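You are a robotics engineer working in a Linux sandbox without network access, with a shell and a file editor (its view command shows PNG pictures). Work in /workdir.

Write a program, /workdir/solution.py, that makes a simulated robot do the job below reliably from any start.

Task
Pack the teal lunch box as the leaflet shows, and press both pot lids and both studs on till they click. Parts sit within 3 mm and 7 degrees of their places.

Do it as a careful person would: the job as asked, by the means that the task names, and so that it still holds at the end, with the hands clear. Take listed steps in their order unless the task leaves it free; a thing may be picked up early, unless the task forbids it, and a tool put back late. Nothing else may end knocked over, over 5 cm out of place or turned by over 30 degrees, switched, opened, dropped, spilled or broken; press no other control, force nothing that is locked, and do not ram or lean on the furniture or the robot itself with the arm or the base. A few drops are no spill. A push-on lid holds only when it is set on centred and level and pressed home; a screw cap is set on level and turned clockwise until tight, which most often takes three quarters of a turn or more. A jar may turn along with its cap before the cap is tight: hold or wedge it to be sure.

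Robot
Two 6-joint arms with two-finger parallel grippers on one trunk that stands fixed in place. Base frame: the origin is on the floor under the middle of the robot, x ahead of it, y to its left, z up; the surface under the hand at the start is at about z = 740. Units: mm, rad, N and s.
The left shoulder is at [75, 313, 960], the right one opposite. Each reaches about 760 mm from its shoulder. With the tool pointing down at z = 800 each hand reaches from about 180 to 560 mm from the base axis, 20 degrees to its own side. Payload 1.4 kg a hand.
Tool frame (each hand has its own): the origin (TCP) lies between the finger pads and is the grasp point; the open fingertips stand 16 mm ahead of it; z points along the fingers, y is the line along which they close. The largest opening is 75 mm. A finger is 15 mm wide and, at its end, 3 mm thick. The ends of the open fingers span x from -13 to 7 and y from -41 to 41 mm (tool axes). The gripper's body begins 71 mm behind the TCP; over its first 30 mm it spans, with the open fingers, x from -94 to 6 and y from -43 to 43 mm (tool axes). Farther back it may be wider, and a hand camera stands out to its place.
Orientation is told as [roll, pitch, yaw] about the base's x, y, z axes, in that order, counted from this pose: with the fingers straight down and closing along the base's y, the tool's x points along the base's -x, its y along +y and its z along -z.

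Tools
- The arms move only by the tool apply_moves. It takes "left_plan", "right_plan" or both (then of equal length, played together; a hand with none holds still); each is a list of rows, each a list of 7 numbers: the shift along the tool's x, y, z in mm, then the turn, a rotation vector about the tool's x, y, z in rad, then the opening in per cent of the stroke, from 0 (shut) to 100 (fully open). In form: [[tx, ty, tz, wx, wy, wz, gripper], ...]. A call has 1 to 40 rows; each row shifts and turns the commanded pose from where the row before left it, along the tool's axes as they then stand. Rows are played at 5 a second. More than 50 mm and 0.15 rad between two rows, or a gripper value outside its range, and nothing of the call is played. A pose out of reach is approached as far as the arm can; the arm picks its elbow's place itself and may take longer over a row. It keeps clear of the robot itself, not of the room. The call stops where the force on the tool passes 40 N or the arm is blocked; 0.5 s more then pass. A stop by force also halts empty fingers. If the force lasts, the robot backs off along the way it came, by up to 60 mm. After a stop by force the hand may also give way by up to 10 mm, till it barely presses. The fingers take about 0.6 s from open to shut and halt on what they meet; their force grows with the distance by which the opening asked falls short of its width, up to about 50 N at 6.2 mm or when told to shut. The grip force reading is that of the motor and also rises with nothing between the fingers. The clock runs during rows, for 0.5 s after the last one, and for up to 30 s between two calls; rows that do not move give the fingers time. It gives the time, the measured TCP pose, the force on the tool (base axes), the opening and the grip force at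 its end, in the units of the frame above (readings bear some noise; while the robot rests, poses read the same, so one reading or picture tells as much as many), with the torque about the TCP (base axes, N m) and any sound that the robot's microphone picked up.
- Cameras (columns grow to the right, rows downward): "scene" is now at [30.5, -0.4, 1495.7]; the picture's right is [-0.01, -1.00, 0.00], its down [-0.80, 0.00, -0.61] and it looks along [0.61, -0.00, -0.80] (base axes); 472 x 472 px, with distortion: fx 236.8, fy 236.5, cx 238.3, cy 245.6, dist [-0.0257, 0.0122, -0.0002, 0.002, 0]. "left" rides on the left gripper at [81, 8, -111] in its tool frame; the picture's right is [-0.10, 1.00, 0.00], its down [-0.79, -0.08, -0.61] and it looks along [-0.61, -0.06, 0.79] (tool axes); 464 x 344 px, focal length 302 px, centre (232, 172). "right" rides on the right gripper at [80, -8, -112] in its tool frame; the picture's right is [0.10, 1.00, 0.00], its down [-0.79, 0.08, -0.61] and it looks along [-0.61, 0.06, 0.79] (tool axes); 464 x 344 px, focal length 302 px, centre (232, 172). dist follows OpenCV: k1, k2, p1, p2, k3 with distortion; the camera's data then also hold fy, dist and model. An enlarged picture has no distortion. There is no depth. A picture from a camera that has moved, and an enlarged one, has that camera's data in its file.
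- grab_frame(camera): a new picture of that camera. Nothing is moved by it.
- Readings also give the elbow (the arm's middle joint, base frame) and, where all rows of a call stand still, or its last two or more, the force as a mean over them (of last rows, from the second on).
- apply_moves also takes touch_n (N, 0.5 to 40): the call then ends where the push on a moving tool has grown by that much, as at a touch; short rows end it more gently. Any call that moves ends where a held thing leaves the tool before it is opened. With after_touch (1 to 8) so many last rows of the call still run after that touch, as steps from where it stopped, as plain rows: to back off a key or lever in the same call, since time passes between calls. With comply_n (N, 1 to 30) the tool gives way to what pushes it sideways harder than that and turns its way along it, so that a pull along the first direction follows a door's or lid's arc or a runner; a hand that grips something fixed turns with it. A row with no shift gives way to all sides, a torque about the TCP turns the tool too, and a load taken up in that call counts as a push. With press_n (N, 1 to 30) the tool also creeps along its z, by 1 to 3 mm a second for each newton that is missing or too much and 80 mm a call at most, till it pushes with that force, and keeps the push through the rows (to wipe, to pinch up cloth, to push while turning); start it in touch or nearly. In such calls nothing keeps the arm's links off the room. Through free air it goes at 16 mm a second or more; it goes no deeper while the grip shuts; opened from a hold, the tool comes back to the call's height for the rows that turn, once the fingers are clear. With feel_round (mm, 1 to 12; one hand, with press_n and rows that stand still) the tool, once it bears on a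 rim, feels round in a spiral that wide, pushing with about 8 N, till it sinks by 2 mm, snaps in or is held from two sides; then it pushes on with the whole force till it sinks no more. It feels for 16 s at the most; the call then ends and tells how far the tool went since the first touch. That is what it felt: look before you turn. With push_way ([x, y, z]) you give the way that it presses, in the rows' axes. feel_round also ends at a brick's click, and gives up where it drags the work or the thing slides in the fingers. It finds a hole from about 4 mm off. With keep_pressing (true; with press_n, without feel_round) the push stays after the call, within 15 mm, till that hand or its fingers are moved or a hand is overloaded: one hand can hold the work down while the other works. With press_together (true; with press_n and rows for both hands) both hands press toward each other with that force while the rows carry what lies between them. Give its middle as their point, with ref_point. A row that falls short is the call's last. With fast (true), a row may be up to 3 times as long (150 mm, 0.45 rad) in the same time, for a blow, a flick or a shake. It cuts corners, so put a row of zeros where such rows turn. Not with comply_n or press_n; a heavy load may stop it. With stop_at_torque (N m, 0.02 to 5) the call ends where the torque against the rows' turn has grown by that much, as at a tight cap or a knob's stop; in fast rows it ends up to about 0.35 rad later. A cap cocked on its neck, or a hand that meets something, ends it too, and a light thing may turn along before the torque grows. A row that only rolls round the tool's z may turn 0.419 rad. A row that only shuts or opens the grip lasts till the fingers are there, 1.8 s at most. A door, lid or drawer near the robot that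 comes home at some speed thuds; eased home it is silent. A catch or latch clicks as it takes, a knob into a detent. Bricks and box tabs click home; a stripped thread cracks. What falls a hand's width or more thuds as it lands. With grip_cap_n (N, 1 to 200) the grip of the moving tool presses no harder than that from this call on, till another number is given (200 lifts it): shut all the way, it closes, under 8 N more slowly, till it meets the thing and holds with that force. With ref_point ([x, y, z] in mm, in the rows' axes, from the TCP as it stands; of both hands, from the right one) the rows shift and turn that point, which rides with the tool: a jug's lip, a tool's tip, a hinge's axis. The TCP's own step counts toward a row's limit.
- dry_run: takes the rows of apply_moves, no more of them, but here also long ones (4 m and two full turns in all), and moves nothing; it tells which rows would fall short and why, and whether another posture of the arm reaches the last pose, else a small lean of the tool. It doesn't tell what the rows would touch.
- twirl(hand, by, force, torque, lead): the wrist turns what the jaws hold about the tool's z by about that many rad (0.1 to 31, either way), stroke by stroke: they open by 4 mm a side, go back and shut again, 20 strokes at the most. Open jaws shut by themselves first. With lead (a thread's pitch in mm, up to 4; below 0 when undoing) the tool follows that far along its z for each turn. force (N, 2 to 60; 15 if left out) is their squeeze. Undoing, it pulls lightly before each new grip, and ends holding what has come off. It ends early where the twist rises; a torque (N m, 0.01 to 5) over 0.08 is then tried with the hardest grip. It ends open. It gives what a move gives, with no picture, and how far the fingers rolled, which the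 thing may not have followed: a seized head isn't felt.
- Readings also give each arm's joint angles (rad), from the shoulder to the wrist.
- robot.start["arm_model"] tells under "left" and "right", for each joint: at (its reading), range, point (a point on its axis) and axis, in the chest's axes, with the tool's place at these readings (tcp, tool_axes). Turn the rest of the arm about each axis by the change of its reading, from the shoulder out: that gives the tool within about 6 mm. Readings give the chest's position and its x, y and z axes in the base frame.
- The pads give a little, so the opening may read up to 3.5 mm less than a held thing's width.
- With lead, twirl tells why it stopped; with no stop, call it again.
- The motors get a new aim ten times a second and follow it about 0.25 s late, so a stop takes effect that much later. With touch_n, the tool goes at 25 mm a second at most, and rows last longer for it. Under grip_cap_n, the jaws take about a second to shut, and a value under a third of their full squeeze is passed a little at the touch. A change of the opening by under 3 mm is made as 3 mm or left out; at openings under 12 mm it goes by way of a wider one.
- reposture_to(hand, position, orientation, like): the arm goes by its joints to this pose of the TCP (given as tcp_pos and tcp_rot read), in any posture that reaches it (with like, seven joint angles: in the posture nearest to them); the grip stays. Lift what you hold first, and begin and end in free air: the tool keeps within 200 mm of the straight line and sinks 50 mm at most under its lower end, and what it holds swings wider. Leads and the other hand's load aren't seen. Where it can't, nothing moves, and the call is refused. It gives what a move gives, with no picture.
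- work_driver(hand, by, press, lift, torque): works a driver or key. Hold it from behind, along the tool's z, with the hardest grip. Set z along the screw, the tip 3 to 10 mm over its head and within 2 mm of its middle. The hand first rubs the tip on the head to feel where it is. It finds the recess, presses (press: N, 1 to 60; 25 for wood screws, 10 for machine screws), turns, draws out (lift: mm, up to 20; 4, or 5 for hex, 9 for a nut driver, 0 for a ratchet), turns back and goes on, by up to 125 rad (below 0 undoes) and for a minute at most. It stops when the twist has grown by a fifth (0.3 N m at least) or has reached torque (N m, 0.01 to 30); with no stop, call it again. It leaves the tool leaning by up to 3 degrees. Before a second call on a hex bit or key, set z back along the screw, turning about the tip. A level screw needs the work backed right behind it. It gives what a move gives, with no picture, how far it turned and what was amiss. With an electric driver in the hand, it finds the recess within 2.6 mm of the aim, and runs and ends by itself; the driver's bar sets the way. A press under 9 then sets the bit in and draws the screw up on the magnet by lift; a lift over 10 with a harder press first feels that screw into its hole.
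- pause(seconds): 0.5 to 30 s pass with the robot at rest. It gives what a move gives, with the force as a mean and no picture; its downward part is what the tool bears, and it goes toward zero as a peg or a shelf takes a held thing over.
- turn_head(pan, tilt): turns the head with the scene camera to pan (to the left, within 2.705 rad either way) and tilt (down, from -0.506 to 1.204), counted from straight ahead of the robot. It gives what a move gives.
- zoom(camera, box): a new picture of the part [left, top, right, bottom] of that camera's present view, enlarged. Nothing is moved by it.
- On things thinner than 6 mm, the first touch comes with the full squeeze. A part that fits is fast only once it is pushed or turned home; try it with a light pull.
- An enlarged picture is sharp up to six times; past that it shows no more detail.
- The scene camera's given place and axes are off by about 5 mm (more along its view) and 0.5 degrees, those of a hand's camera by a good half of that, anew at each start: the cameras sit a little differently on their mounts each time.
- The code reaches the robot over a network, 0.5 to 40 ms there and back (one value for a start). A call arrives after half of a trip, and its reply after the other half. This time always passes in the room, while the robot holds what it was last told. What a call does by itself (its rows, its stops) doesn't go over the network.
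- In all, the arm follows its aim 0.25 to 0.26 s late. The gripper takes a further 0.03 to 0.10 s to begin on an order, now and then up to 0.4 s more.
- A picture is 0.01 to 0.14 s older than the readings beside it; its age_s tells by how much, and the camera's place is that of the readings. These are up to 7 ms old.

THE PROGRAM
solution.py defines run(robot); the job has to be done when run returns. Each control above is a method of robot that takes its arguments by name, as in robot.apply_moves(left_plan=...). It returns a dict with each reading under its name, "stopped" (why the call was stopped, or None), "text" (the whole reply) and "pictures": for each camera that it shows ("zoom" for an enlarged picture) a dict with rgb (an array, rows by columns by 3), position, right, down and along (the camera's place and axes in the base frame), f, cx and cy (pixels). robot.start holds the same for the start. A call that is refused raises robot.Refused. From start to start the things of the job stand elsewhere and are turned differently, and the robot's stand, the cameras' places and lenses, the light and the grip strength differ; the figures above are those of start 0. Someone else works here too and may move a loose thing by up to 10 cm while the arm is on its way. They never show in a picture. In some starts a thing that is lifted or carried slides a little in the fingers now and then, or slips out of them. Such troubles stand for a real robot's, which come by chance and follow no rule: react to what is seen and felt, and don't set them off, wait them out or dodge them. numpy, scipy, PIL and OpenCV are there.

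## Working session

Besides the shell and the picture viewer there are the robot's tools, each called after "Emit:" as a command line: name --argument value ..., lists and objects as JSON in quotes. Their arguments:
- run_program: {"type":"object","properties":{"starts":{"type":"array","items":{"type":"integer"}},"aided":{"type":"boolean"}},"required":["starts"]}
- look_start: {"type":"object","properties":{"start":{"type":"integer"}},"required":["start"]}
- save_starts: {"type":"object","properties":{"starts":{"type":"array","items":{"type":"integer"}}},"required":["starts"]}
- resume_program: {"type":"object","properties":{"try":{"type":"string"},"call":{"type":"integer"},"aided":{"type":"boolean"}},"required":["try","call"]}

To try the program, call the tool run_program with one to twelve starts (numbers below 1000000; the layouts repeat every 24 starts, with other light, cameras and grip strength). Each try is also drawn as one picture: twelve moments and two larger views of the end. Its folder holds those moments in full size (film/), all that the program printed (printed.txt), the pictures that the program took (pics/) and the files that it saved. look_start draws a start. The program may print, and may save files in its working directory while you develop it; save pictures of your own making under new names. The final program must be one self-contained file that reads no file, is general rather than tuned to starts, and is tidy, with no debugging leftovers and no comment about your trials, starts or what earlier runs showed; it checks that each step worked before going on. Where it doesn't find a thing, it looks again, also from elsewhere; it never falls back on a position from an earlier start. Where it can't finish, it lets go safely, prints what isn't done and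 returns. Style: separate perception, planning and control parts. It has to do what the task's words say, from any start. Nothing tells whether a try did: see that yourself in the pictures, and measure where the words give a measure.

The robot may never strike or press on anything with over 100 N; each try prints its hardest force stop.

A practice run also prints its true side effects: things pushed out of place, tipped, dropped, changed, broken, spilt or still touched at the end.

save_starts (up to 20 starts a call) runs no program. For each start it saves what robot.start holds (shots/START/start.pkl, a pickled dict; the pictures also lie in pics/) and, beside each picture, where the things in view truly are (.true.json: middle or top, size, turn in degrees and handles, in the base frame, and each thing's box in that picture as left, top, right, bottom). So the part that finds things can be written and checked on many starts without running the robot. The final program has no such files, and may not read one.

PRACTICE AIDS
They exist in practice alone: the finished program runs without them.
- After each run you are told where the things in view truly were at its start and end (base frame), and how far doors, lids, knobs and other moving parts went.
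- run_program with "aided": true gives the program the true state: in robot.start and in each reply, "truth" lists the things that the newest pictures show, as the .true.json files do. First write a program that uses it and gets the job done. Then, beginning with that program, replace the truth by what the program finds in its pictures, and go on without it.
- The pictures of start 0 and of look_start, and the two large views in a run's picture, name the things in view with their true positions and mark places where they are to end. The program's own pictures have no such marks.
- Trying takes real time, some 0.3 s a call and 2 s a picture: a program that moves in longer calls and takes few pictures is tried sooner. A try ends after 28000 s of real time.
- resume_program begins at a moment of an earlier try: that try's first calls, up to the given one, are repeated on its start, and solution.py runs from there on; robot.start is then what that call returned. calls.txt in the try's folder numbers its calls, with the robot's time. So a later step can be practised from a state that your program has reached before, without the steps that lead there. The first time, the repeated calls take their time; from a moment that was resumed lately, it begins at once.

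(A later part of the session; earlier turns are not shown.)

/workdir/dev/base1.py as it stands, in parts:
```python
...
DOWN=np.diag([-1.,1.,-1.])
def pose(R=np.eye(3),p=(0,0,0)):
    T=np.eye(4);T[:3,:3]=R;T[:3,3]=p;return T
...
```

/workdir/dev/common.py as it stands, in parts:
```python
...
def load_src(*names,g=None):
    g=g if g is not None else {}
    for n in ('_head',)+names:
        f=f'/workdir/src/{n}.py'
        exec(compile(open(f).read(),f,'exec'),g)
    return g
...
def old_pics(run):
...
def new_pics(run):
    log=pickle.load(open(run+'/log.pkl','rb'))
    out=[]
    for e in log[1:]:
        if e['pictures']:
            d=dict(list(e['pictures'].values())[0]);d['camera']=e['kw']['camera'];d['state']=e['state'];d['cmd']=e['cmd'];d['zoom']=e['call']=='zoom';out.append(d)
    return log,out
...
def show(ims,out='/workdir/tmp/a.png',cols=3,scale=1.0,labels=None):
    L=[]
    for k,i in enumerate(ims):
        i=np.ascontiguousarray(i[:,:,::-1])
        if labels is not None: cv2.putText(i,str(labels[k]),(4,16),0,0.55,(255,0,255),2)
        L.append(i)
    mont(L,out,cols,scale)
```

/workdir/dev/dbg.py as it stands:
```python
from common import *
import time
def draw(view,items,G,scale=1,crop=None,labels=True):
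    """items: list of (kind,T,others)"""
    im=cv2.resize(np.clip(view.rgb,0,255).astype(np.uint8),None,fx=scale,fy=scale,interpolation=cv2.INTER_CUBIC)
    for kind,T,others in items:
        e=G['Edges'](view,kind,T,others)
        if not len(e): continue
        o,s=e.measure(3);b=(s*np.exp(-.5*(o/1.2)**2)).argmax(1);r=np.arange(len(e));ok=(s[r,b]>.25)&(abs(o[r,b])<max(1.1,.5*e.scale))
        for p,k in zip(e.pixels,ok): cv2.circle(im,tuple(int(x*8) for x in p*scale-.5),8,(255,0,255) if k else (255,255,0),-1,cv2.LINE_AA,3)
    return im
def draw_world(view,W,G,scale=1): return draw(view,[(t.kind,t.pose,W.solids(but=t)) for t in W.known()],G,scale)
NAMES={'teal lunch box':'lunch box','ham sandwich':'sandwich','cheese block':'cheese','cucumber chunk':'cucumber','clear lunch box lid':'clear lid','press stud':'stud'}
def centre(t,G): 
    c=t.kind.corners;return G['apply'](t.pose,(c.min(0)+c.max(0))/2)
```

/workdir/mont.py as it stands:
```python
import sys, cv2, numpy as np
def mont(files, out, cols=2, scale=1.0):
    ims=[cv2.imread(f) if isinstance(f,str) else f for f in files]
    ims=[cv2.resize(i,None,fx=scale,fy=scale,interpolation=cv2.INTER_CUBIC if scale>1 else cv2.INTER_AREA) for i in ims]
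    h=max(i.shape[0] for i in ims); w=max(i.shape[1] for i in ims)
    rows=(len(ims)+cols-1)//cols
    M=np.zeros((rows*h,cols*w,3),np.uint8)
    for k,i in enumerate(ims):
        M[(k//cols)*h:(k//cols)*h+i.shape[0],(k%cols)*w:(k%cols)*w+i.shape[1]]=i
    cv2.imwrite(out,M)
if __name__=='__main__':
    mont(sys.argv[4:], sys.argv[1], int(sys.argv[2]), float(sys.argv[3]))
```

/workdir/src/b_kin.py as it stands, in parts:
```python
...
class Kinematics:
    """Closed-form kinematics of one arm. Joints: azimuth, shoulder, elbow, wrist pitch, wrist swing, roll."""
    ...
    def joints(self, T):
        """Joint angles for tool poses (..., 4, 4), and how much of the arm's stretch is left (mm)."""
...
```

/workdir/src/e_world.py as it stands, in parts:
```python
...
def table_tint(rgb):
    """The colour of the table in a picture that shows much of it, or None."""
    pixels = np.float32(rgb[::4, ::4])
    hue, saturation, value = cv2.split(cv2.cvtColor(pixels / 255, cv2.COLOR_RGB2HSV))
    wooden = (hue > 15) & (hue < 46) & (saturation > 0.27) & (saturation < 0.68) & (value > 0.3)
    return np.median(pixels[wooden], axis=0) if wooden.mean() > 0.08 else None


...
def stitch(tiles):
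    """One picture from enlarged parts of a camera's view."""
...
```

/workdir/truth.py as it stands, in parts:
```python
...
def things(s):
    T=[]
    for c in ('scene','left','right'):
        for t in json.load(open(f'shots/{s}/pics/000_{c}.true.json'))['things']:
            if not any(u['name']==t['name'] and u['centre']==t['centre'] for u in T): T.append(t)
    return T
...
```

View /workdir/start0/pics/000_scene.png

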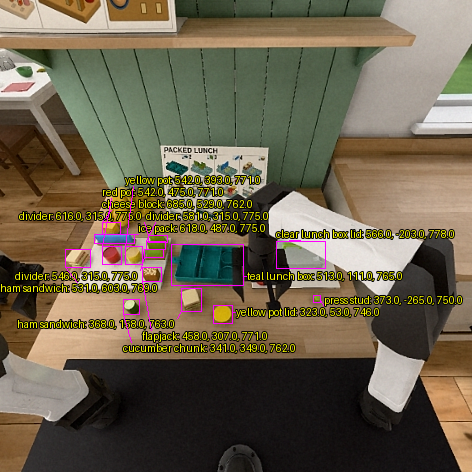

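```bash
cd /workdir; cat dev/pf2.py | head -60; cd dev; python3 - <<'E'
from pfit import *
ims=[]
for s in (0,4):
    log,P=new_pics(f'/workdir/runs/008_start{s}')
    Z=[p for p in P if p['camera']=='scene' and p['zoom']]
    print(len(Z),[ (z['rgb'].shape,round(z['f'])) for z in Z],[e['kw'] for e in log if e['call']=='zoom'][:10])
    pic=stitch(Z[:-1]);ims.append(np.uint8(pic['rgb'].clip(0,255)));print(pic['rgb'].shape)
show(ims,cols=1)
E
```

```text
from pfit import *
log,P=new_pics('/workdir/runs/010_start0')
Z=[(p,P[i-1]) for i,p in enumerate(P) if p['zoom']]
def rp(r,h): return pose(Rotation.from_euler('xyz',r[h+'_tcp_rot']).as_matrix()@DOWN, r[h+'_tcp_pos'])
def hview(p,wide):
    v=mkview(p,table_tint(wide['rgb']));h=p['camera'];T=rp(p['state'],h)
    v.screens=[(T,Solid(c),None) for c in fingers(p['state'][h+'_gripper_width']+0,(0,6,10))+[PALM]];return v
def init(v,kind,near,n=40):
    ev=likeness(v.rgb,kind.colours);rng=np.random.default_rng(0);k=copy.copy(kind);k.__dict__['rests']=[np.eye(4)];best=None
    C=sorted(likely_poses(v,k,ev,lambda p:TABLE),key=lambda T:np.linalg.norm(T[:3,3]-near))[:3];S=spread_of(12,7)
    for T in C:
        for i in range(n):
            st=nudged(T,np.r_[unit(T[:3,3]-v.eye)*rng.normal()*15,rng.normal(size=3)*.06])
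            f=fit_outline(v,kind,st,spread_of(4,4),[])
            if best is None or f.quality>best.quality: best=f
    print(kind.name,round(best.quality,2),np.degrees(np.arccos(best.pose[2,2])).round(1),end='; ');return dict(view=v,T=best.pose,spread=spread_of(30,20))
if __name__=='__main__':
    V=[hview(*z) for z in Z];ims=[]
    def sw(bw,be,gw,hw,z1,z2,z3,mw,me):
        k=Kind('s',(51,51,46),('bread','ham','green'),sides=4).piece(block(both(mw),both(mw),(-z1,z1),me),'bread')
        for way in(-1,1):
            for w,zs,e,c in((gw,(z1,z2),.8,'green'),(hw,(z2,z3),1.2,'ham'),(bw,(z3,23),be,'bread')): k.piece(block(both(w),both(w),sorted(way*z for z in zs),e),c)
        return k
    obs=[init(V[i],SANDWICH,[368,158,763],10) for i in(0,1)]
    p=dict(bw=50,be=3,gw=53,hw=51,z1=6,z2=8,z3=11,mw=50,me=2.5);p=pfit(sw,p,list(p),obs,(4,3,3,2,2,2));ims+=[draw(o['view'],[(sw(**p),o['T'],[])],G) for o in obs]
    def st(hr,sr,z,e): return Kind('s',(20,20,20),('lime',),sides=24).piece(cylinder(hr,(z,10),e),'lime').piece(cylinder(sr,(-10,z),.3),'lime')
    obs=[init(V[8],STUD,[373,-265,750],10)];p=dict(hr=10.5,sr=9,z=4,e=1.);p=pfit(st,p,['sr','z','e'],obs);ims+=[draw(o['view'],[(st(**p),o['T'],[])],G) for o in obs]
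    for i,kind,c,e0 in((2,CUCUMBER,[341,349,762],.1),(4,RED_POT,[542,475,771],.1),(5,YELLOW_POT,[542,393,771],.1),(6,YELLOW_LID,[323,53,746],.8),(7,RED_LID,[452,-88,756],.8)):
        b=lambda h,e:drum('d',kind.size[0],h,kind.colours[0],abs(e)+1e-3);obs=[init(V[i],kind,c,6)];p=pfit(b,dict(h=kind.size[2],e=e0+.3),['e'],obs);ims+=[draw(o['view'],[(b(**p),o['T'],[])],G) for o in obs]
    b=lambda h,e:brick('d',(48,32,h),'brown',e);obs=[init(V[3],FLAPJACK,[458,307,771],10)];p=pfit(b,dict(h=42.,e=3.),['e','h'],obs);ims+=[draw(o['view'],[(b(**p),o['T'],[])],G) for o in obs]
    def ld(L,w,t,e,z0,pw,pl,er,et,px):
        k=Kind('l',(66,10,10),('lime',)).piece(block(both(L),both(w),(5-t,5),e),'lime')
        for way in(-1,1): k.piece(block(sorted((way*(L/2-pl),way*L/2)),both(pw),(z0,6-t),1.),'lime').piece(cylinder(er,(-51,et-51),centre=(way*px,0),count=24),'lime')
        return k
    log6,P6=new_pics('/workdir/runs/006_start0');V6=[hview(p,P6[i-1] if not P6[i-1]['zoom'] else P6[i-2]) if p['zoom'] else hview(p,p) for i,p in enumerate(P6) if p['camera']=='right' and i<14]
    obs=[]
    for v in V[9:11]+V6[6:]+[hview(Z[k][1],Z[k][1]) for k in(9,10)]:
        T0=shift(566,-203,801)@spin(EZ,-90);rng=np.random.default_rng(0)
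        f=max((fit_outline(v,CLEAR_LID,nudged(T0,rng.normal(size=6)*[10,10,10,.04,.04,.04]),spread_of(10,4),[]) for _ in range(60)),key=lambda f:f.quality);print(round(f.quality,2),f.count,end='; ')
        if f.quality>.4: obs.append(dict(view=v,T=f.pose,spread=spread_of(30,10)))
    p=dict(L=66,w=10,t=10,e=2,z0=-21,pw=10,pl=10,er=12,et=4,px=122.1);q=pfit(ld,p,list(p)[:-1],obs,(8,6,4,3,3,2,2,2));ims+=[draw(o['view'],[(ld(**q),o['T'],[])],G) for o in obs]
    show([i[::-1,::-1] for i in ims[:16]],cols=4)
9 [((472, 472, 3), 874), ((472, 472, 3), 891), ((472, 472, 3), 895), ((472, 472, 3), 891), ((472, 472, 3), 874), ((472, 472, 3), 887), ((472, 472, 3), 892), ((472, 472, 3), 890), ((472, 472, 3), 892)] [{'camera': 'scene', 'box': [0, 204, 124, 328]}, {'camera': 'scene', 'box': [115, 204, 239, 328]}, {'camera': 'scene', 'box': [231, 204, 355, 328]}, {'camera': 'scene', 'box': [346, 204, 470, 328]}, {'camera': 'scene', 'box': [0, 254, 124, 378]}, {'camera': 'scene', 'box': [115, 254, 239, 378]}, {'camera': 'scene', 'box': [231, 254, 355, 378]}, {'camera': 'scene', 'box': [346, 254, 470, 378]}, {'camera': 'scene', 'box': [148, 128, 272, 252]}]
(659, 1759, 3)
13 [((472, 472, 3), 876), ((472, 472, 3), 894), ((472, 472, 3), 895), ((472, 472, 3), 892), ((472, 472, 3), 876), ((472, 472, 3), 894), ((472, 472, 3), 895), ((472, 472, 3), 892), ((472, 472, 3), 875), ((472, 472, 3), 888), ((472, 472, 3), 890), ((472, 472, 3), 890), ((472, 472, 3), 890)] [{'camera': 'scene', 'box': [41, 155, 155, 269]}, {'camera': 'scene', 'box': [147, 155, 261, 269]}, {'camera': 'scene', 'box': [252, 155, 366, 269]}, {'camera': 'scene', 'box': [357, 155, 471, 269]}, {'camera': 'scene', 'box': [41, 209, 155, 323]}, {'camera': 'scene', 'box': [147, 209, 261, 323]}, {'camera': 'scene', 'box': [252, 209, 366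, 323]}, {'camera': 'scene', 'box': [357, 209, 471, 323]}, {'camera': 'scene', 'box': [41, 263, 155, 377]}, {'camera': 'scene', 'box': [147, 263, 261, 377]}]
(913, 1752, 3)
```

View /workdir/tmp/a.png

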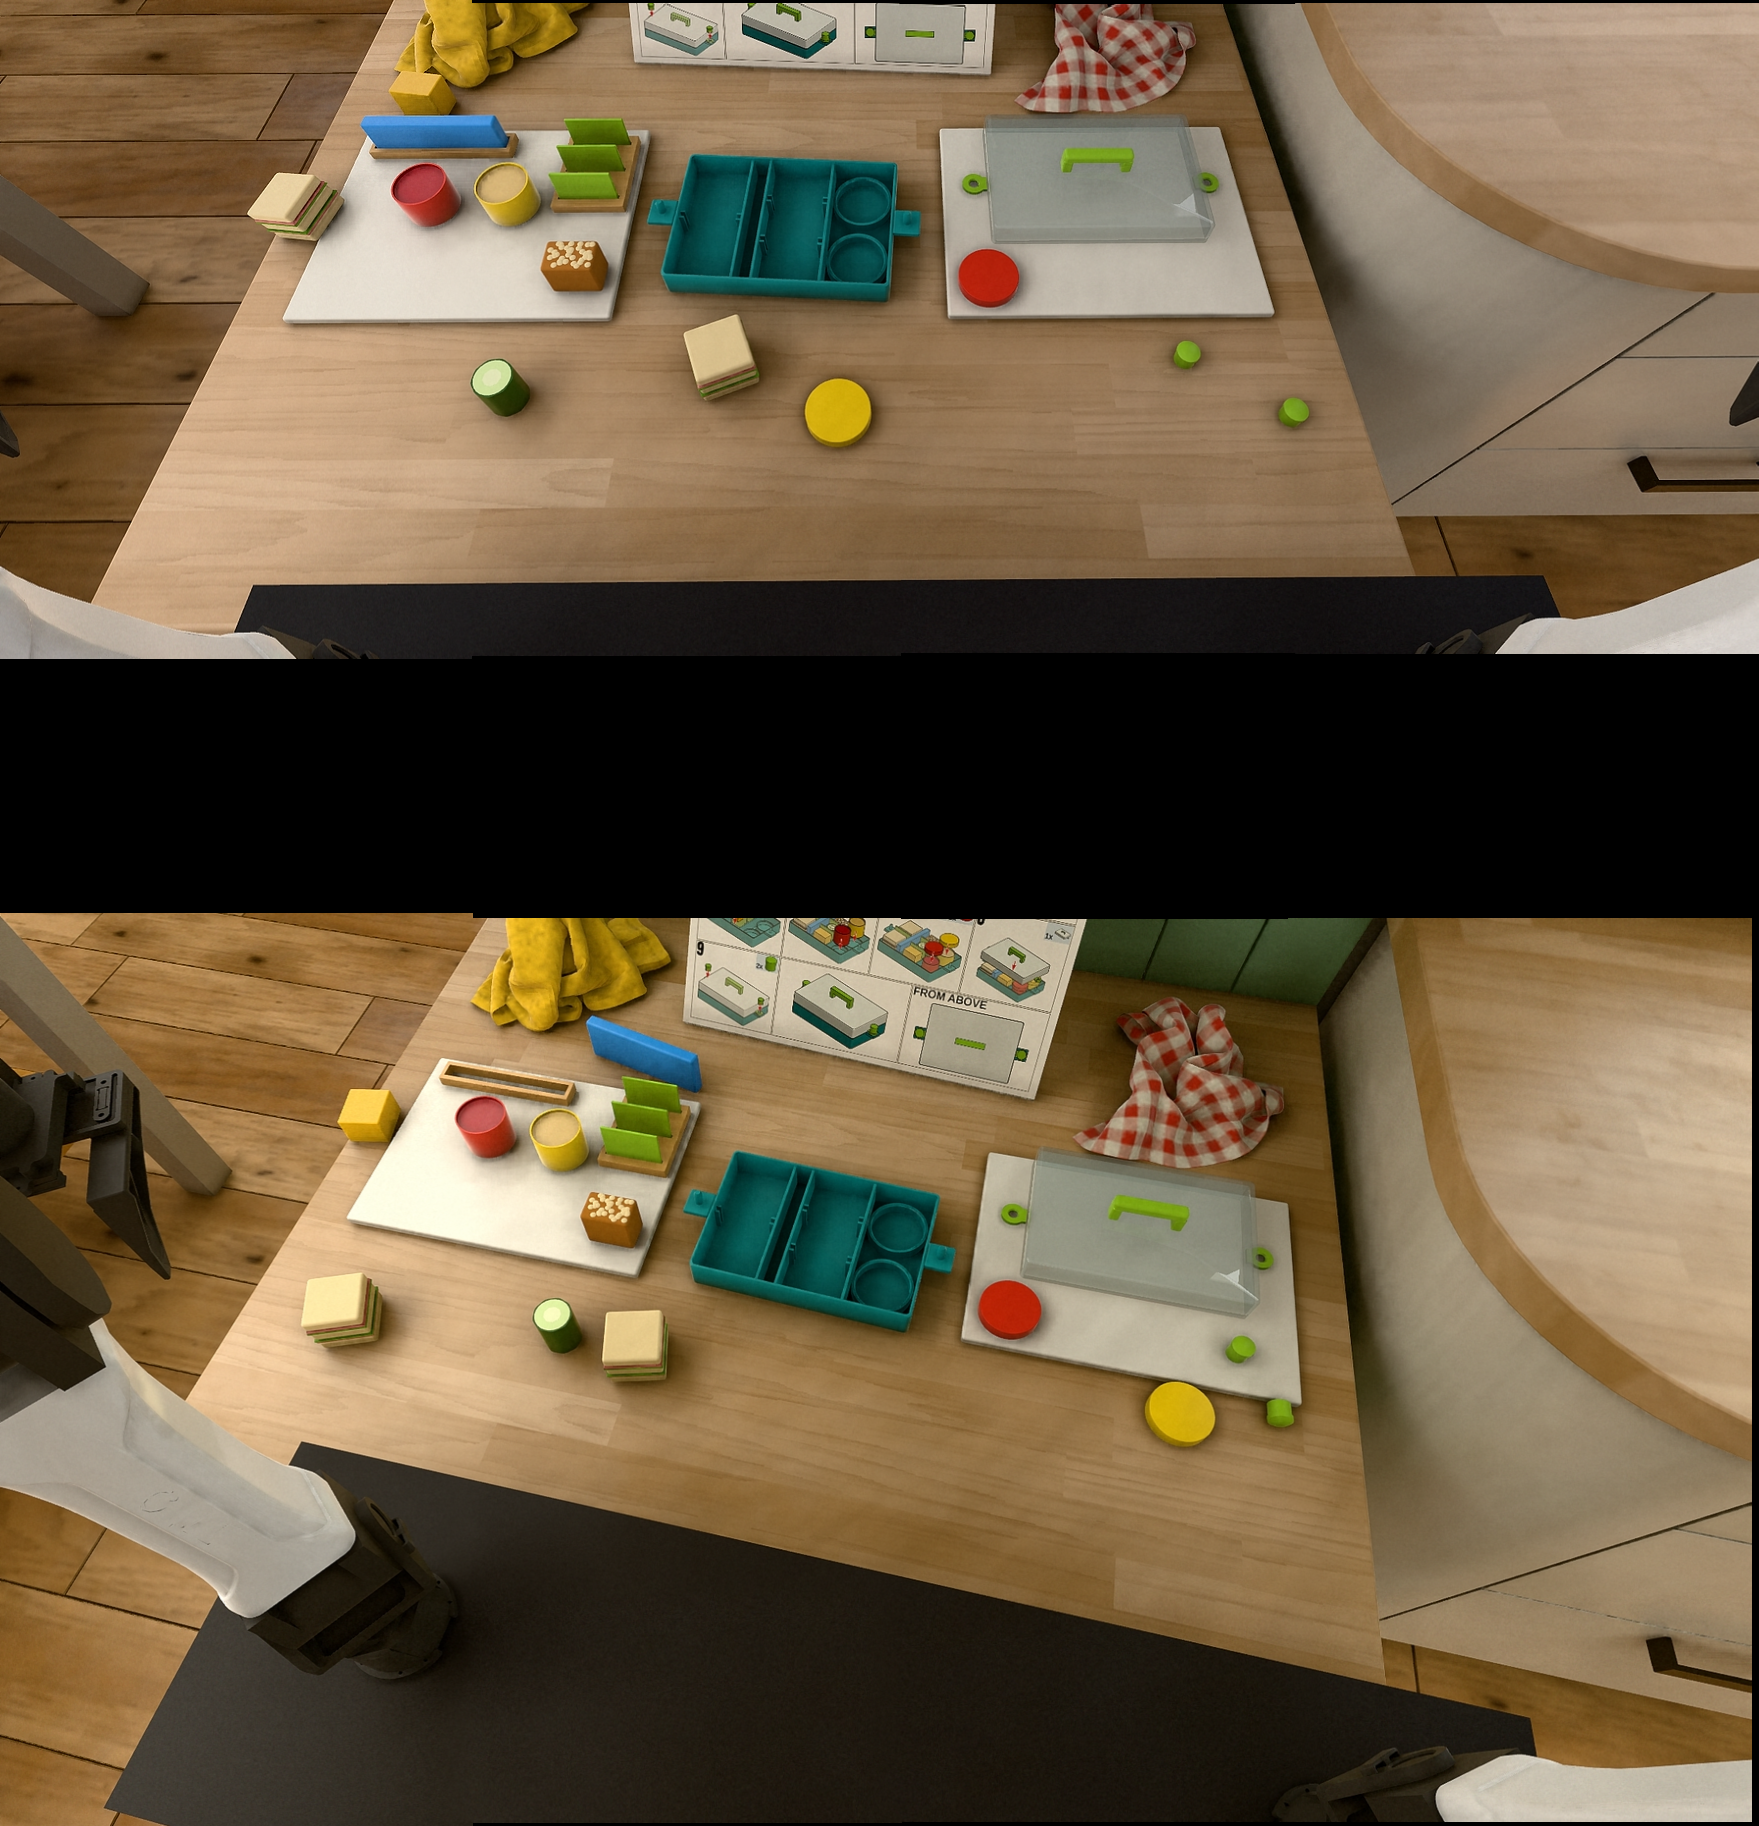

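```bash
cd /workdir/dev; python3 - <<'E'
from pfit import *
log,P=new_pics('/workdir/runs/010_start0')
Z=[p for p in P if p['zoom']]
show([z['rgb'][::-1,::-1] for z in Z],cols=4,scale=0.9)
E
```

```text
(no output)
```

View /workdir/tmp/a.png

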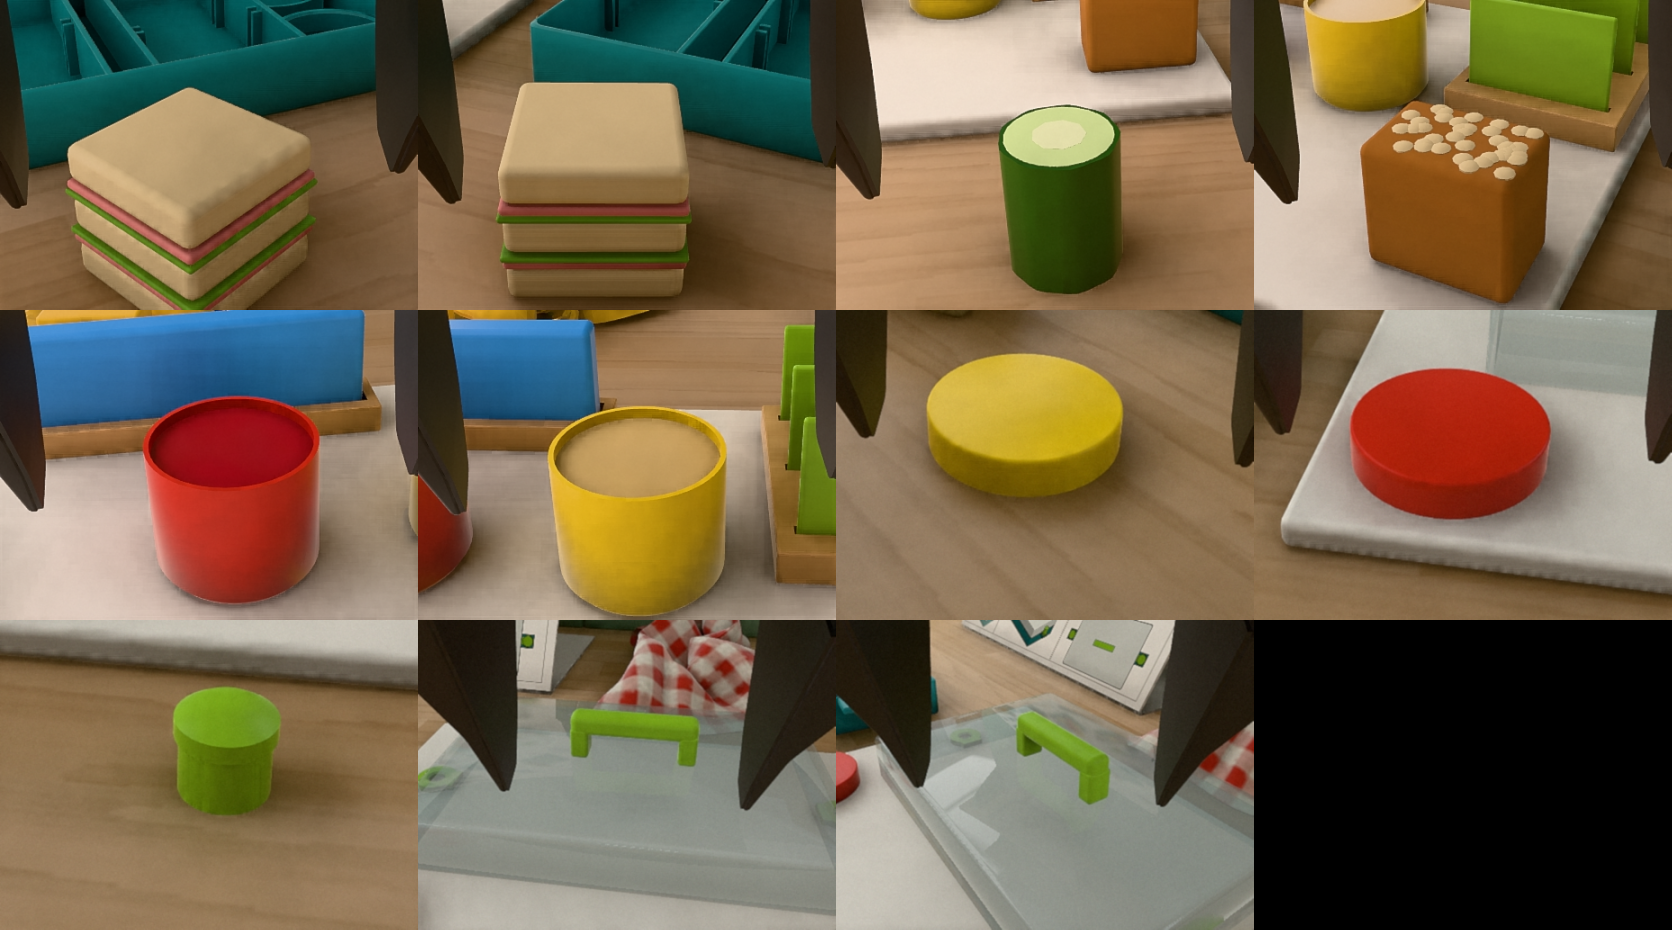

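```bash
cd /workdir; python3 - <<'E'
import pickle
for s in range(12):
    T=pickle.load(open(f'runs/008_start{s}/things.pkl','rb'))
    print(s,'; '.join(f"{t['name'].replace('lunch box ','').replace('ham ','').replace(' block','').replace(' chunk','').replace('press ','').replace('yellow','y').replace('teal lunch ','')} {int(t['centre'][0])},{int(t['centre'][1])},{int(t['centre'][2])-740} y{t['yaw']:.0f}"+(f" T{t['tilt']}" if t['tilt'] else '') for t in T if t['name'] not in('divider',)))
print(T[0])
E
```

```text
0 box 513,111,25 y-93; ice pack 618,487,35 y-90; sandwich 531,603,29 y77 T12; sandwich 368,158,23 y-69; cheese 685,529,22 y81; flapjack 458,307,31 y-90; cucumber 341,349,22 y36; red pot 542,475,31 y-90; y pot 542,393,31 y-90; clear lid 566,-203,38 y-90; red pot lid 452,-88,16 y-90; y pot lid 323,53,6 y-1; stud 373,-265,10 y-69
1 box 515,12,25 y-90; ice pack 573,510,25 y177; sandwich 281,267,23 y76; sandwich 301,401,23 y162; cheese 484,377,32 y55; flapjack 463,200,31 y-91; cucumber 359,166,22 y-130; red pot 568,366,31 y-128; y pot 549,285,31 y-91; clear lid 566,-303,38 y-90; red pot lid 452,-188,16 y-90; y pot lid 311,50,6 y41; stud 308,-371,10 y-134
2 box 465,162,25 y-90; ice pack 634,553,25 y97; sandwich 523,569,33 y77; sandwich 299,425,23 y162; cheese 264,204,22 y145; flapjack 408,357,31 y-90; cucumber 530,661,22 y106; red pot 638,381,21 y-116; y pot 492,443,31 y-90; clear lid 520,-155,38 y-93; red pot lid 413,-34,16 y-93; y pot lid 362,-122,14 y-78 T16; stud 666,17,10 y71
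3 box 455,-44,25 y-91; ice pack 568,337,35 y-90; sandwich 635,247,23 y-102; sandwich 336,176,28 y75 T13; cheese 328,258,22 y-109; flapjack 408,157,31 y-90; cucumber 631,421,22 y-75; red pot 464,459,25 y125 T11; y pot 492,243,31 y-90; clear lid 519,-355,38 y-89; red pot lid 403,-242,16 y-89; y pot lid 369,-346,16 y-69; stud 307,-183,10 y-132
4 box 491,107,25 y-93; ice pack 686,348,25 y76; sandwich 311,523,23 y22; sandwich 335,243,23 y105; cheese 542,615,16 y-169 T90; flapjack 458,307,31 y-90; cucumber 340,321,22 y131; red pot 542,475,31 y-90; y pot 542,393,31 y-90; clear lid 566,-203,38 y-90; red pot lid 452,-88,16 y-90; y pot lid 384,-251,6 y-4; stud 454,-300,20 y-113
5 box 504,16,25 y-93; ice pack 686,464,9 y120 T86; sandwich 428,459,33 y-73; sandwich 383,338,28 y99 T11; cheese 343,226,22 y-141; flapjack 458,207,31 y-90; cucumber 665,282,26 y-115 T19; red pot 542,375,31 y-90; y pot 542,293,31 y-90; clear lid 566,-303,38 y-90; red pot lid 452,-188,16 y-90; y pot lid 362,-55,6 y87; stud 358,-330,10 y-25
6 box 470,63,25 y-86; ice pack 635,453,25 y-84; sandwich 251,435,23 y55; sandwich 301,253,23 y98; cheese 224,308,22 y-31; flapjack 408,257,31 y-90; cucumber 422,409,32 y-47; red pot 422,521,31 y167; y pot 492,343,31 y-90; clear lid 516,-253,38 y-90; red pot lid 402,-138,16 y-90; y pot lid 212,-276,6 y-82; stud 397,-226,20 y145
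7 box 515,112,25 y-90; ice pack 684,435,25 y74; sandwich 458,545,33 y-90; sandwich 310,148,23 y-104; cheese 710,291,22 y-82; flapjack 458,307,31 y-90; cucumber 438,373,32 y71; red pot 355,510,21 y-107; y pot 542,393,31 y-90; clear lid 566,-203,38 y-90; red pot lid 452,-88,16 y-90; y pot lid 245,-234,6 y-173; stud 653,-15,10 y130
8 box 462,63,25 y-88; ice pack 505,509,35 y-98; sandwich 186,314,23 y-107; sandwich 391,433,33 y174; cheese 323,180,22 y92; flapjack 408,257,31 y-90; cucumber 660,329,22 y-10; red pot 346,561,21 y-76; y pot 492,343,31 y-90; clear lid 516,-253,38 y-90; red pot lid 402,-138,16 y-90; y pot lid 402,-218,16 y-90; stud 332,-335,10 y-158 T180
9 box 515,-38,25 y-90; ice pack 430,468,7 y165 T90; sandwich 398,237,28 y102 T12; sandwich 552,415,33 y98; cheese 445,361,32 y88; flapjack 476,150,31 y-87; cucumber 354,358,22 y-22; red pot 529,335,31 y-75; y pot 556,240,31 y-87; clear lid 566,-353,38 y-90; red pot lid 452,-238,16 y-90; y pot lid 281,-341,6 y123; stud 312,-124,10 y-134; stud 507,-542,10 y12
10 box 515,12,25 y-90; ice pack 470,464,35 y96; sandwich 398,372,28 y-28 T14; sandwich 316,131,23 y165; cheese 346,270,22 y-99; flapjack 468,209,31 y-91; cucumber 528,436,32 y-102; red pot 395,496,21 y122; y pot 554,293,31 y-91; clear lid 566,-303,38 y-90; red pot lid 452,-188,16 y-90; y pot lid 425,-347,16 y-35; stud 358,-124,10 y-70
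11 box 489,10,25 y-88; ice pack 618,387,35 y-90; sandwich 322,414,23 y91; sandwich 389,406,29 y103 T13; cheese 271,210,22 y-129; flapjack 458,207,31 y-90; cucumber 519,470,32 y-99; red pot 549,392,31 y-69; y pot 542,293,31 y-90; clear lid 566,-303,38 y-90; red pot lid 452,-188,16 y-90; y pot lid 267,-347,6 y65; stud 364,-435,10 y2
{'name': 'teal lunch box', 'centre': [489.0, 10.0, 765.0], 'size': [270.0, 146.0, 50.0], 'yaw': -88.0, 'tilt': 0, 'foot_top_z': [740.0, 790.0]}
```

```bash
cd /workdir/dev; python3 - <<'E'
from common import *
load_src('a_geom','b_kin',g=globals())
log=pickle.load(open('/workdir/runs/010_start0/log.pkl','rb'))
def rp(r,h): return pose(Rotation.from_euler('xyz',r[h+'_tcp_rot']).as_matrix()@DOWN, r[h+'_tcp_pos'])
K=Kinematics('left');np.set_printoptions(precision=1,suppress=True,linewidth=220,formatter={'float':lambda x:f'{x:6.1f}'})
pc=pr=None
print(log[1]['text']);print([k for k in log[1]])
for e in log[1:]:
    if e['call'] in('apply_moves','pause') and ('left_plan' in e['kw'] or e['call']=='pause'):
        qc=K.joints(e['cmd']['left'])[0];T=rp(e,'left');qr=K.joints(T)[0]
        if pc is not None and e['n']>28: print(e['n'],'dc',(qc-pc)*1e3,'dr',(qr-pr)*1e3,'lag',(qc-qr)*1e3,'xyz',e['cmd']['left'][:3,3]-T[:3,3])
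        pc,pr=qc,qr
E
```

```text
time: 1.7
left_tcp_pos: [190.6, 521.7, 1019.2]
left_tcp_rot: [0.004, -0.002, 0.606]
left_ft_force: [1.0, -0.2, -1.2]
left_ft_torque: [0.02, -0.01, -0.02]
left_gripper_width: 75.0
left_grasp_force: 0.1
left_joint angles: [-0.974, 0.105, 0.0, 1.557, 1.477, 1.574, -0.37]
left_elbow: [86.9, 340.1, 1222.8]
right_tcp_pos: [270.5, -43.8, 986.0]
right_tcp_rot: [0.004, -0.003, 0.002]
right_ft_force: [0.3, 1.0, -0.3]
right_ft_torque: [0.0, -0.01, 0.03]
right_gripper_width: 75.0
right_grasp_force: 0.1
right_joint angles: [0.789, 0.34, 0.0, 1.4, 1.396, 1.573, 0.787]
right_elbow: [136.1, -222.9, 1209.0]
left joints allow a turn about the tool's z of: [1.745, -2.618]
chest position: [0.1, 0.1, 959.9]
chest axes: [[1.0, 0.0, 0.0], [0.0, 1.0, 0.0], [0.0, 0.0, 1.0]]
head pan, tilt: [-0.005, 0.92]
['stopped', 'text', 'time', 'left_tcp_pos', 'left_tcp_rot', 'left_ft_force', 'left_ft_torque', 'left_gripper_width', 'left_grasp_force', 'left_joint angles', 'left_elbow', 'right_tcp_pos', 'right_tcp_rot', 'right_ft_force', 'right_ft_torque', 'right_gripper_width', 'right_grasp_force', 'right_joint angles', 'right_elbow', "left joints allow a turn about the tool's z of", 'chest position', 'chest axes', 'head pan, tilt', 'truth', 'pictures', 'call', 'n', 'kw', 'cmd', 'state']
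29 dc [   0.0   98.6  160.4 -259.0    0.0    0.0] dr [  -2.4   90.2  168.8 -268.0    0.5   -4.2] lag [   2.9   -0.2   -2.0    2.1   -2.3   -0.6] xyz [  -0.1    1.6    0.5]
32 dc [  -0.0  -98.6 -160.4  259.0   -0.0   -0.0] dr [   9.8  -81.8 -174.8  256.6    2.3    0.7] lag [  -6.9  -17.0   12.4    4.6   -4.5   -1.3] xyz [  -3.2   -3.0    3.2]
33 dc [-512.4  363.1 -495.0  350.0  -61.6 -332.0] dr [-514.5  340.1 -477.9  348.8  -55.7 -321.3] lag [  -4.8    5.9   -4.8    5.7  -10.5  -12.0] xyz [  -0.8   -0.8   -1.5]
34 dc [   0.0    5.6   30.0  -35.5    0.0    0.0] dr [  -1.5    5.8   27.1  -28.4   -4.5   -3.6] lag [  -3.4    5.7   -1.9   -1.4   -6.0   -8.4] xyz [   0.1   -1.0   -2.1]
35 dc [   0.7    4.7   -8.4    3.7    0.1    0.6] dr [  -1.0    1.9    0.6   -0.3   -0.5   -1.1] lag [  -1.8    8.5  -10.9    2.5   -5.4   -6.7] xyz [   1.5   -0.7   -1.1]
36 dc [   0.7    4.7   -8.5    3.7    0.1    0.6] dr [   1.6    2.8   -4.9    1.8    1.2    1.6] lag [  -2.8   10.5  -14.5    4.4   -6.5   -7.7] xyz [   1.7   -1.1   -1.1]
37 dc [   0.6    4.8   -8.6    3.8    0.1    0.6] dr [  -0.9    3.6   -6.4   -1.0   -1.3   -0.6] lag [  -1.2   11.8  -16.7    9.2   -5.1   -6.4] xyz [   1.2   -0.4   -1.1]
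38 dc [   0.6    4.8   -8.7    3.8    0.1    0.6] dr [   0.0    6.1  -10.5    1.0    0.8   -0.8] lag [  -0.6   10.4  -14.8   12.0   -5.8   -4.9] xyz [   0.3    0.4   -1.0]
39 dc [  -0.6   -4.8    8.7   -3.8   -0.1   -0.6] dr [  -0.3   -0.4   -0.0    0.5   -0.0   -0.3] lag [  -1.0    6.1   -6.2    7.7   -5.8   -5.3] xyz [  -0.6    0.5   -1.2]
40 dc [  -0.6   -4.8    8.6   -3.8   -0.1   -0.6] dr [  -0.3   -1.0    7.7    0.5    0.3    0.3] lag [  -1.3    2.2   -5.3    3.5   -6.3   -6.3] xyz [   0.5    0.0    0.3]
41 dc [  -0.7   -4.7    8.5   -3.7   -0.1   -0.6] dr [  -1.0   -3.4   12.2   -3.6    0.4   -1.3] lag [  -1.0    0.9   -9.0    3.4   -6.8   -5.6] xyz [   1.7   -0.1    1.8]
42 dc [  -0.7   -4.7    8.4   -3.7   -0.1   -0.6] dr [  -0.6   -1.7    0.6    0.2   -0.4   -0.5] lag [  -1.1   -2.1   -1.2   -0.4   -6.5   -5.8] xyz [   0.8    0.1    1.2]
43 dc [  -0.7   -4.7    8.3   -3.6   -0.1   -0.6] dr [  -1.0   -5.0   10.2   -4.2    0.1   -1.0] lag [  -0.7   -1.8   -3.0    0.1   -6.7   -5.4] xyz [   1.2    0.2    1.5]
44 dc [   0.0    0.0    0.0    0.0    0.0    0.0] dr [  -0.1   -0.5    0.8   -0.4   -0.0   -0.1] lag [  -0.7   -1.3   -3.9    0.5   -6.7   -5.3] xyz [   1.3    0.2    1.5]
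45 dc [   2.0   -1.6    2.8   -1.3    0.3    2.0] dr [   2.4   -5.2   10.8   -5.6    0.1    0.4] lag [  -1.1    2.3  -11.8    4.8   -6.5   -3.7] xyz [   2.0   -0.2    1.9]
46 dc [   2.0   -1.6    2.8   -1.3    0.3    2.0] dr [   1.1   -3.8    4.3   -0.6    0.2    1.1] lag [  -0.1    4.5  -13.4    4.0   -6.3   -2.8] xyz [   2.5    0.1    1.3]
47 dc [   2.0   -1.5    2.8   -1.3    0.3    2.0] dr [   1.8    2.2   -1.9    0.6    0.4    0.7] lag [   0.1    0.7   -8.7    2.1   -6.4   -1.6] xyz [   2.1    0.4    1.8]
48 dc [  -2.0    1.5   -2.8    1.3   -0.3   -2.0] dr [  -1.8    1.4   -6.2    2.9   -0.9   -1.7] lag [  -0.1    0.9   -5.3    0.5   -5.8   -1.9] xyz [   1.5    0.4    0.9]
49 dc [  -2.0    1.6   -2.8    1.3   -0.3   -2.0] dr [  -1.6   -1.0    2.2   -2.8   -1.5    0.5] lag [  -0.5    3.5  -10.3    4.6   -4.7   -4.3] xyz [   1.5   -0.1    1.0]
50 dc [  -2.0    1.6   -2.8    1.3   -0.3   -2.0] dr [  -2.4    0.9   -1.1    0.3   -0.2   -1.3] lag [  -0.1    4.2  -12.0    5.6   -4.8   -4.9] xyz [   1.7    0.0    1.1]
51 dc [   0.0   -3.6  -17.5   21.1    0.0    0.0] dr [   1.7    0.6  -21.1   17.9    1.4    0.8] lag [  -1.8   -0.0   -8.4    8.8   -6.2   -5.7] xyz [   0.2   -0.1    2.1]
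52 dc [   0.0    3.6   17.5  -21.1    0.0    0.0] dr [  -1.5   -0.4   16.3  -13.3   -1.5   -1.6] lag [  -0.3    4.0   -7.2    1.0   -4.6   -4.1] xyz [   1.5    0.0    0.0]
53 dc [   0.0    1.3    5.6   -7.0    0.0    0.0] dr [   0.5    0.0    8.3   -8.4    0.1    0.5] lag [  -0.8    5.3  -10.0    2.5   -4.7   -4.6] xyz [   1.7   -0.3    0.1]
54 dc [   0.0    1.4    5.5   -6.9    0.0    0.0] dr [  -0.6    0.4    5.3   -8.2    1.4    0.5] lag [  -0.2    6.3   -9.7    3.8   -6.1   -5.1] xyz [   1.4    0.3   -0.4]
55 dc [   0.0    1.5    5.4   -6.9    0.0    0.0] dr [   1.4   -0.4    7.1   -6.7    0.1    0.4] lag [  -1.5    8.1  -11.4    3.6   -6.1   -5.5] xyz [   1.5   -0.4   -0.8]
56 dc [   0.0   12.8   37.5  -50.3    0.0    0.0] dr [  -1.5   20.0   21.0  -40.9   -0.2   -1.5] lag [  -0.1    0.9    5.1   -5.8   -5.9   -4.0] xyz [   0.1    0.8   -1.7]
57 dc [   0.0   -1.9   -4.7    6.6    0.0    0.0] dr [  -0.5   -0.7    1.6    0.9    0.7    0.4] lag [   0.4   -0.3   -1.2   -0.1   -6.6   -4.4] xyz [   0.8    0.9    0.4]
58 dc [   0.0   -1.8   -4.8    6.6    0.0    0.0] dr [  -0.6   -1.2   -1.2    0.5   -0.9   -1.5] lag [   1.0   -1.0   -4.8    6.0   -5.7   -3.0] xyz [   0.5    1.2    1.6]
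59 dc [   0.0   -1.8   -4.9    6.7    0.0    0.0] dr [   1.3   -5.1    1.8    3.2    0.2    1.2] lag [  -0.3    2.3  -11.5    9.5   -5.9   -4.2] xyz [   1.0    0.4    1.8]
60 dc [   0.0  -11.5  -39.7   51.2    0.0    0.0] dr [   1.9   -9.3  -40.1   49.4   -0.0   -0.1] lag [  -2.2    0.1  -11.1   11.3   -5.9   -4.1] xyz [   0.3   -0.3    2.7]
61 dc [  -0.4    0.8   -6.5    5.7   -0.1   -0.4] dr [  -0.4   -0.4   -7.3    5.8   -0.7   -0.3] lag [  -2.1    1.3  -10.3   11.2   -5.3   -4.2] xyz [  -0.0   -0.3    2.0]
62 dc [  -2.0    2.3   -6.9    4.8   -0.3   -2.0] dr [  -1.8    1.1   -6.8    5.7   -0.1   -0.7] lag [  -2.3    2.4  -10.4   10.3   -5.5   -5.4] xyz [   0.1   -0.4    1.5]
63 dc [   5.5   10.2  -12.5    2.1    0.9    5.4] dr [   3.9    1.6   -8.8    1.8    0.5    1.2] lag [  -0.8   11.0  -14.1   10.5   -5.1   -1.1] xyz [   0.4    0.4   -1.4]
64 dc [  -4.1  -10.0   17.6   -7.3   -0.7   -4.1] dr [  -2.7    1.1    1.7    1.7   -0.8   -0.9] lag [  -2.2   -0.1    1.8    1.5   -5.0   -4.3] xyz [  -0.9   -0.1   -0.4]
65 dc [ -10.1  -45.5  105.6  -59.5   -1.7   -9.9] dr [  -9.0  -41.9  104.8  -55.6    0.1   -7.3] lag [  -3.2   -3.8    2.6   -2.5   -6.7   -6.9] xyz [   0.1   -0.7    0.9]
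66 dc [  -8.1  -10.0   23.8  -13.4   -1.3   -8.0] dr [  -7.8  -12.0   30.4  -15.5   -2.3   -6.9] lag [  -3.5   -1.7   -4.0   -0.4   -5.7   -8.0] xyz [   1.2   -1.4    1.7]
67 dc [  12.0    1.5    0.1   -2.2    2.0   11.9] dr [  10.2    1.5   -5.1    0.9    1.6    2.3] lag [  -1.6   -1.7    1.2   -3.5   -5.3    1.6] xyz [   0.7    0.0    0.4]
68 dc [  -2.0   32.8  -65.0   32.3   -0.3   -2.0] dr [  -0.6   22.4  -51.5   17.9   -0.9   -0.9] lag [  -3.0    8.7  -12.3   10.9   -4.7    0.6] xyz [  -0.3   -0.5   -0.8]
69 dc [   4.0   22.4  -24.9    2.3    0.7    3.9] dr [   2.7   24.7  -28.9    4.2    0.3    1.6] lag [  -1.7    6.5   -8.2    9.0   -4.4    2.9] xyz [  -0.5    0.3   -0.8]
70 dc [  -1.5   -3.6    5.6   -1.9   -0.3   -1.5] dr [  -3.1    0.4    2.1    1.9   -0.6   -0.3] lag [  -0.1    2.5   -4.8    5.2   -4.0    1.7] xyz [   0.0    0.7    0.1]
71 dc [  -1.1   -4.1    7.9   -3.8   -0.2   -1.1] dr [  -0.8   -0.6    6.3   -0.3   -0.4   -1.1] lag [  -0.4   -1.0   -3.3    1.8   -3.7    1.7] xyz [   0.7    0.3    1.2]
72 dc [   0.8    1.8   -4.6    2.8    0.1    0.8] dr [   0.9    1.2   -2.6    1.4   -0.0   -0.1] lag [  -0.5   -0.4   -5.3    3.2   -3.6    2.6] xyz [   0.9    0.2    1.5]
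73 dc [  -2.1  -10.0    8.4    1.8   -0.3   -2.1] dr [  -1.1   -8.6    4.0   -0.8    0.3    0.2] lag [  -1.5   -1.8   -0.9    5.8   -4.2    0.3] xyz [  -0.9    0.3    1.0]
74 dc [  -4.4   23.1  -59.5   36.6   -0.7   -4.4] dr [  -2.7   15.5  -48.4   28.5    0.8    1.5] lag [  -3.3    5.8  -12.0   13.9   -5.8   -5.6] xyz [  -0.8   -0.6    0.4]
75 dc [   7.3   14.8  -29.6   14.5    1.2    7.2] dr [   4.7   14.0  -31.8   17.9   -0.1   -0.3] lag [  -0.7    6.6   -9.8   10.5   -4.5    1.9] xyz [  -0.4    0.7   -0.5]
76 dc [   8.0  -15.1    3.7   11.0    1.3    7.9] dr [   8.5   -4.8    1.7    9.7   -0.8    6.0] lag [  -1.2   -3.8   -7.9   11.8   -2.4    3.8] xyz [  -0.4    0.2    3.6]
77 dc [  29.5   55.4 -111.2   54.3    4.9   29.2] dr [  30.0   43.3 -108.6   58.4    2.3   29.9] lag [  -1.6    8.4  -10.5    7.7    0.2    3.1] xyz [  -0.2   -0.6   -1.2]
78 dc [  -5.8  -52.5   73.8  -21.0   -1.0   -5.7] dr [  -5.2  -46.1   72.7  -16.8   -1.3   -0.7] lag [  -2.2    1.9   -9.3    3.5    0.6   -2.0] xyz [   1.0   -1.6    1.5]
79 dc [   0.1  -56.2   85.7  -29.5    0.0    0.1] dr [  -0.3  -56.4   83.7  -27.3   -0.0   -0.2] lag [  -1.9    2.1   -7.2    1.3    0.6   -1.6] xyz [   1.1   -1.4    0.9]
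80 dc [   0.0    0.0    0.0    0.0    0.0    0.0] dr [  -0.1    1.5   -2.6    3.0    0.5   -0.2] lag [  -1.7    0.6   -4.7   -1.7    0.1   -1.4] xyz [   1.3   -1.3    0.9]
81 dc [1269.5 -689.4  438.4  418.2   50.3  654.4] dr [1270.7 -694.4  440.3  409.1   47.5  648.8] lag [  -3.0    5.6   -6.6    7.4    2.9    4.1] xyz [   0.9   -0.6    0.3]
108 dc [-1133.5  119.4  341.8 -461.3    0.0 -522.7] dr [-1135.2  121.3  334.7 -450.9    4.7 -514.2] lag [  -1.3    3.7    0.5   -3.0   -1.8   -4.3] xyz [   0.3   -0.3   -1.2]
```

```bash
cd /workdir/dev; python3 - <<'E'
from pfit import *
for run in('010_start0','005_start4','008_start5'):
    try: log,P=new_pics('/workdir/runs/'+run)
    except Exception as e: log,P=old_pics('/workdir/runs/'+run)
    if 'rgb' not in P[0]: log,P=old_pics('/workdir/runs/'+run)
    print(run)
    for p in P:
        if p['camera']=='scene' or p['zoom']: continue
        px=np.float32(p['rgb'][::3,::3]);h,s,v=cv2.split(cv2.cvtColor(px/255,cv2.COLOR_RGB2HSV))
        w=(s<.2)&(v>.55);t=(h>160)&(h<200)&(s>.5);tt=table_tint(p['rgb'])
        f=lambda m:(np.median(px[m],0).astype(int) if m.mean()>.02 else '')
        print(' ',p['camera'][0],'mean',px.mean((0,1)).astype(int),'table',None if tt is None else tt.astype(int),'white',f(w),'teal',f(t))
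E
```

```text
010_start0
  l mean [117 100  73] table [171 132  96] white [208 191 174] teal [ 7 85 83]
  l mean [121 105  75] table [178 137  99] white [238 219 200] teal [ 9 84 82]
  l mean [125 105  80] table [175 138 103] white [209 192 176] teal [ 6 76 74]
  l mean [109 102  78] table [172 133  98] white [226 209 192] teal [ 6 86 83]
  l mean [129 112  89] table [164 130  88] white [217 199 183] teal 
  l mean [123 106  81] table [157 123  87] white [213 195 180] teal 
  r mean [115  98  73] table [154 126  95] white [177 167 155] teal [10 78 77]
  r mean [120 109  90] table [165 133  98] white [200 194 181] teal [ 9 75 74]
  r mean [135 117  91] table [179 147 111] white [195 193 179] teal 
  r mean [130 119 104] table [137 108  76] white [186 182 170] teal 
  r mean [128 120 103] table [179 150 120] white [172 171 160] teal 
005_start4
  l mean [94 82 59] table [138 104  68] white [187 170 152] teal [ 3 66 62]
  l mean [105  93  68] table [163 123  84] white [185 168 149] teal [ 5 79 74]
  l mean [88 83 61] table [150 113  76] white [189 172 153] teal [ 3 69 65]
  l mean [83 77 57] table [147 110  74] white [150 144 128] teal [ 3 67 63]
  l mean [78 81 62] table [150 113  76] white [186 169 150] teal [ 3 72 68]
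  l mean [86 84 62] table [149 112  75] white  teal [ 3 73 70]
  l mean [90 86 64] table [152 115  77] white [161 148 132] teal [ 4 76 73]
  l mean [78 82 64] table [154 117  81] white [156 145 129] teal [ 2 75 72]
  l mean [85 82 62] table [160 124  90] white [197 180 160] teal [ 4 61 58]
  l mean [78 77 57] table [157 121  84] white  teal [ 4 59 55]
  l mean [68 71 53] table [152 116  80] white  teal [ 4 56 52]
  l mean [112  99  73] table [165 125  85] white [193 176 156] teal [ 5 78 74]
  l mean [130 109  81] table [168 128  90] white [229 210 193] teal [ 5 81 77]
  l mean [119 105  76] table [161 121  81] white [211 193 171] teal [ 3 78 74]
008_start5
  l mean [94 76 56] table [129  95  63] white [161 145 133] teal [ 2 78 73]
  l mean [98 77 51] table [133  97  61] white  teal [ 6 66 58]
  l mean [110  88  54] table [146 104  65] white  teal [ 2 64 58]
  l mean [99 85 54] table [128  96  67] white  teal 
  l mean [108  82  58] table [153 115  73] white  teal 
  l mean [134 105  76] table [181 138 102] white  teal 
  l mean [114  87  67] table [166 123  83] white  teal 
  l mean [121  91  65] table [170 125  87] white  teal 
  r mean [103  91  70] table [137 106  71] white [190 180 167] teal [ 4 63 62]
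  r mean [108  85  52] table [140 108  73] white  teal [ 3 58 58]
  r mean [95 82 63] table [130 102  71] white [150 149 139] teal [ 2 56 54]
  r mean [86 75 58] table [117  88  61] white [166 159 146] teal 
  r mean [116  97  73] table [158 123  87] white [177 168 155] teal 
```

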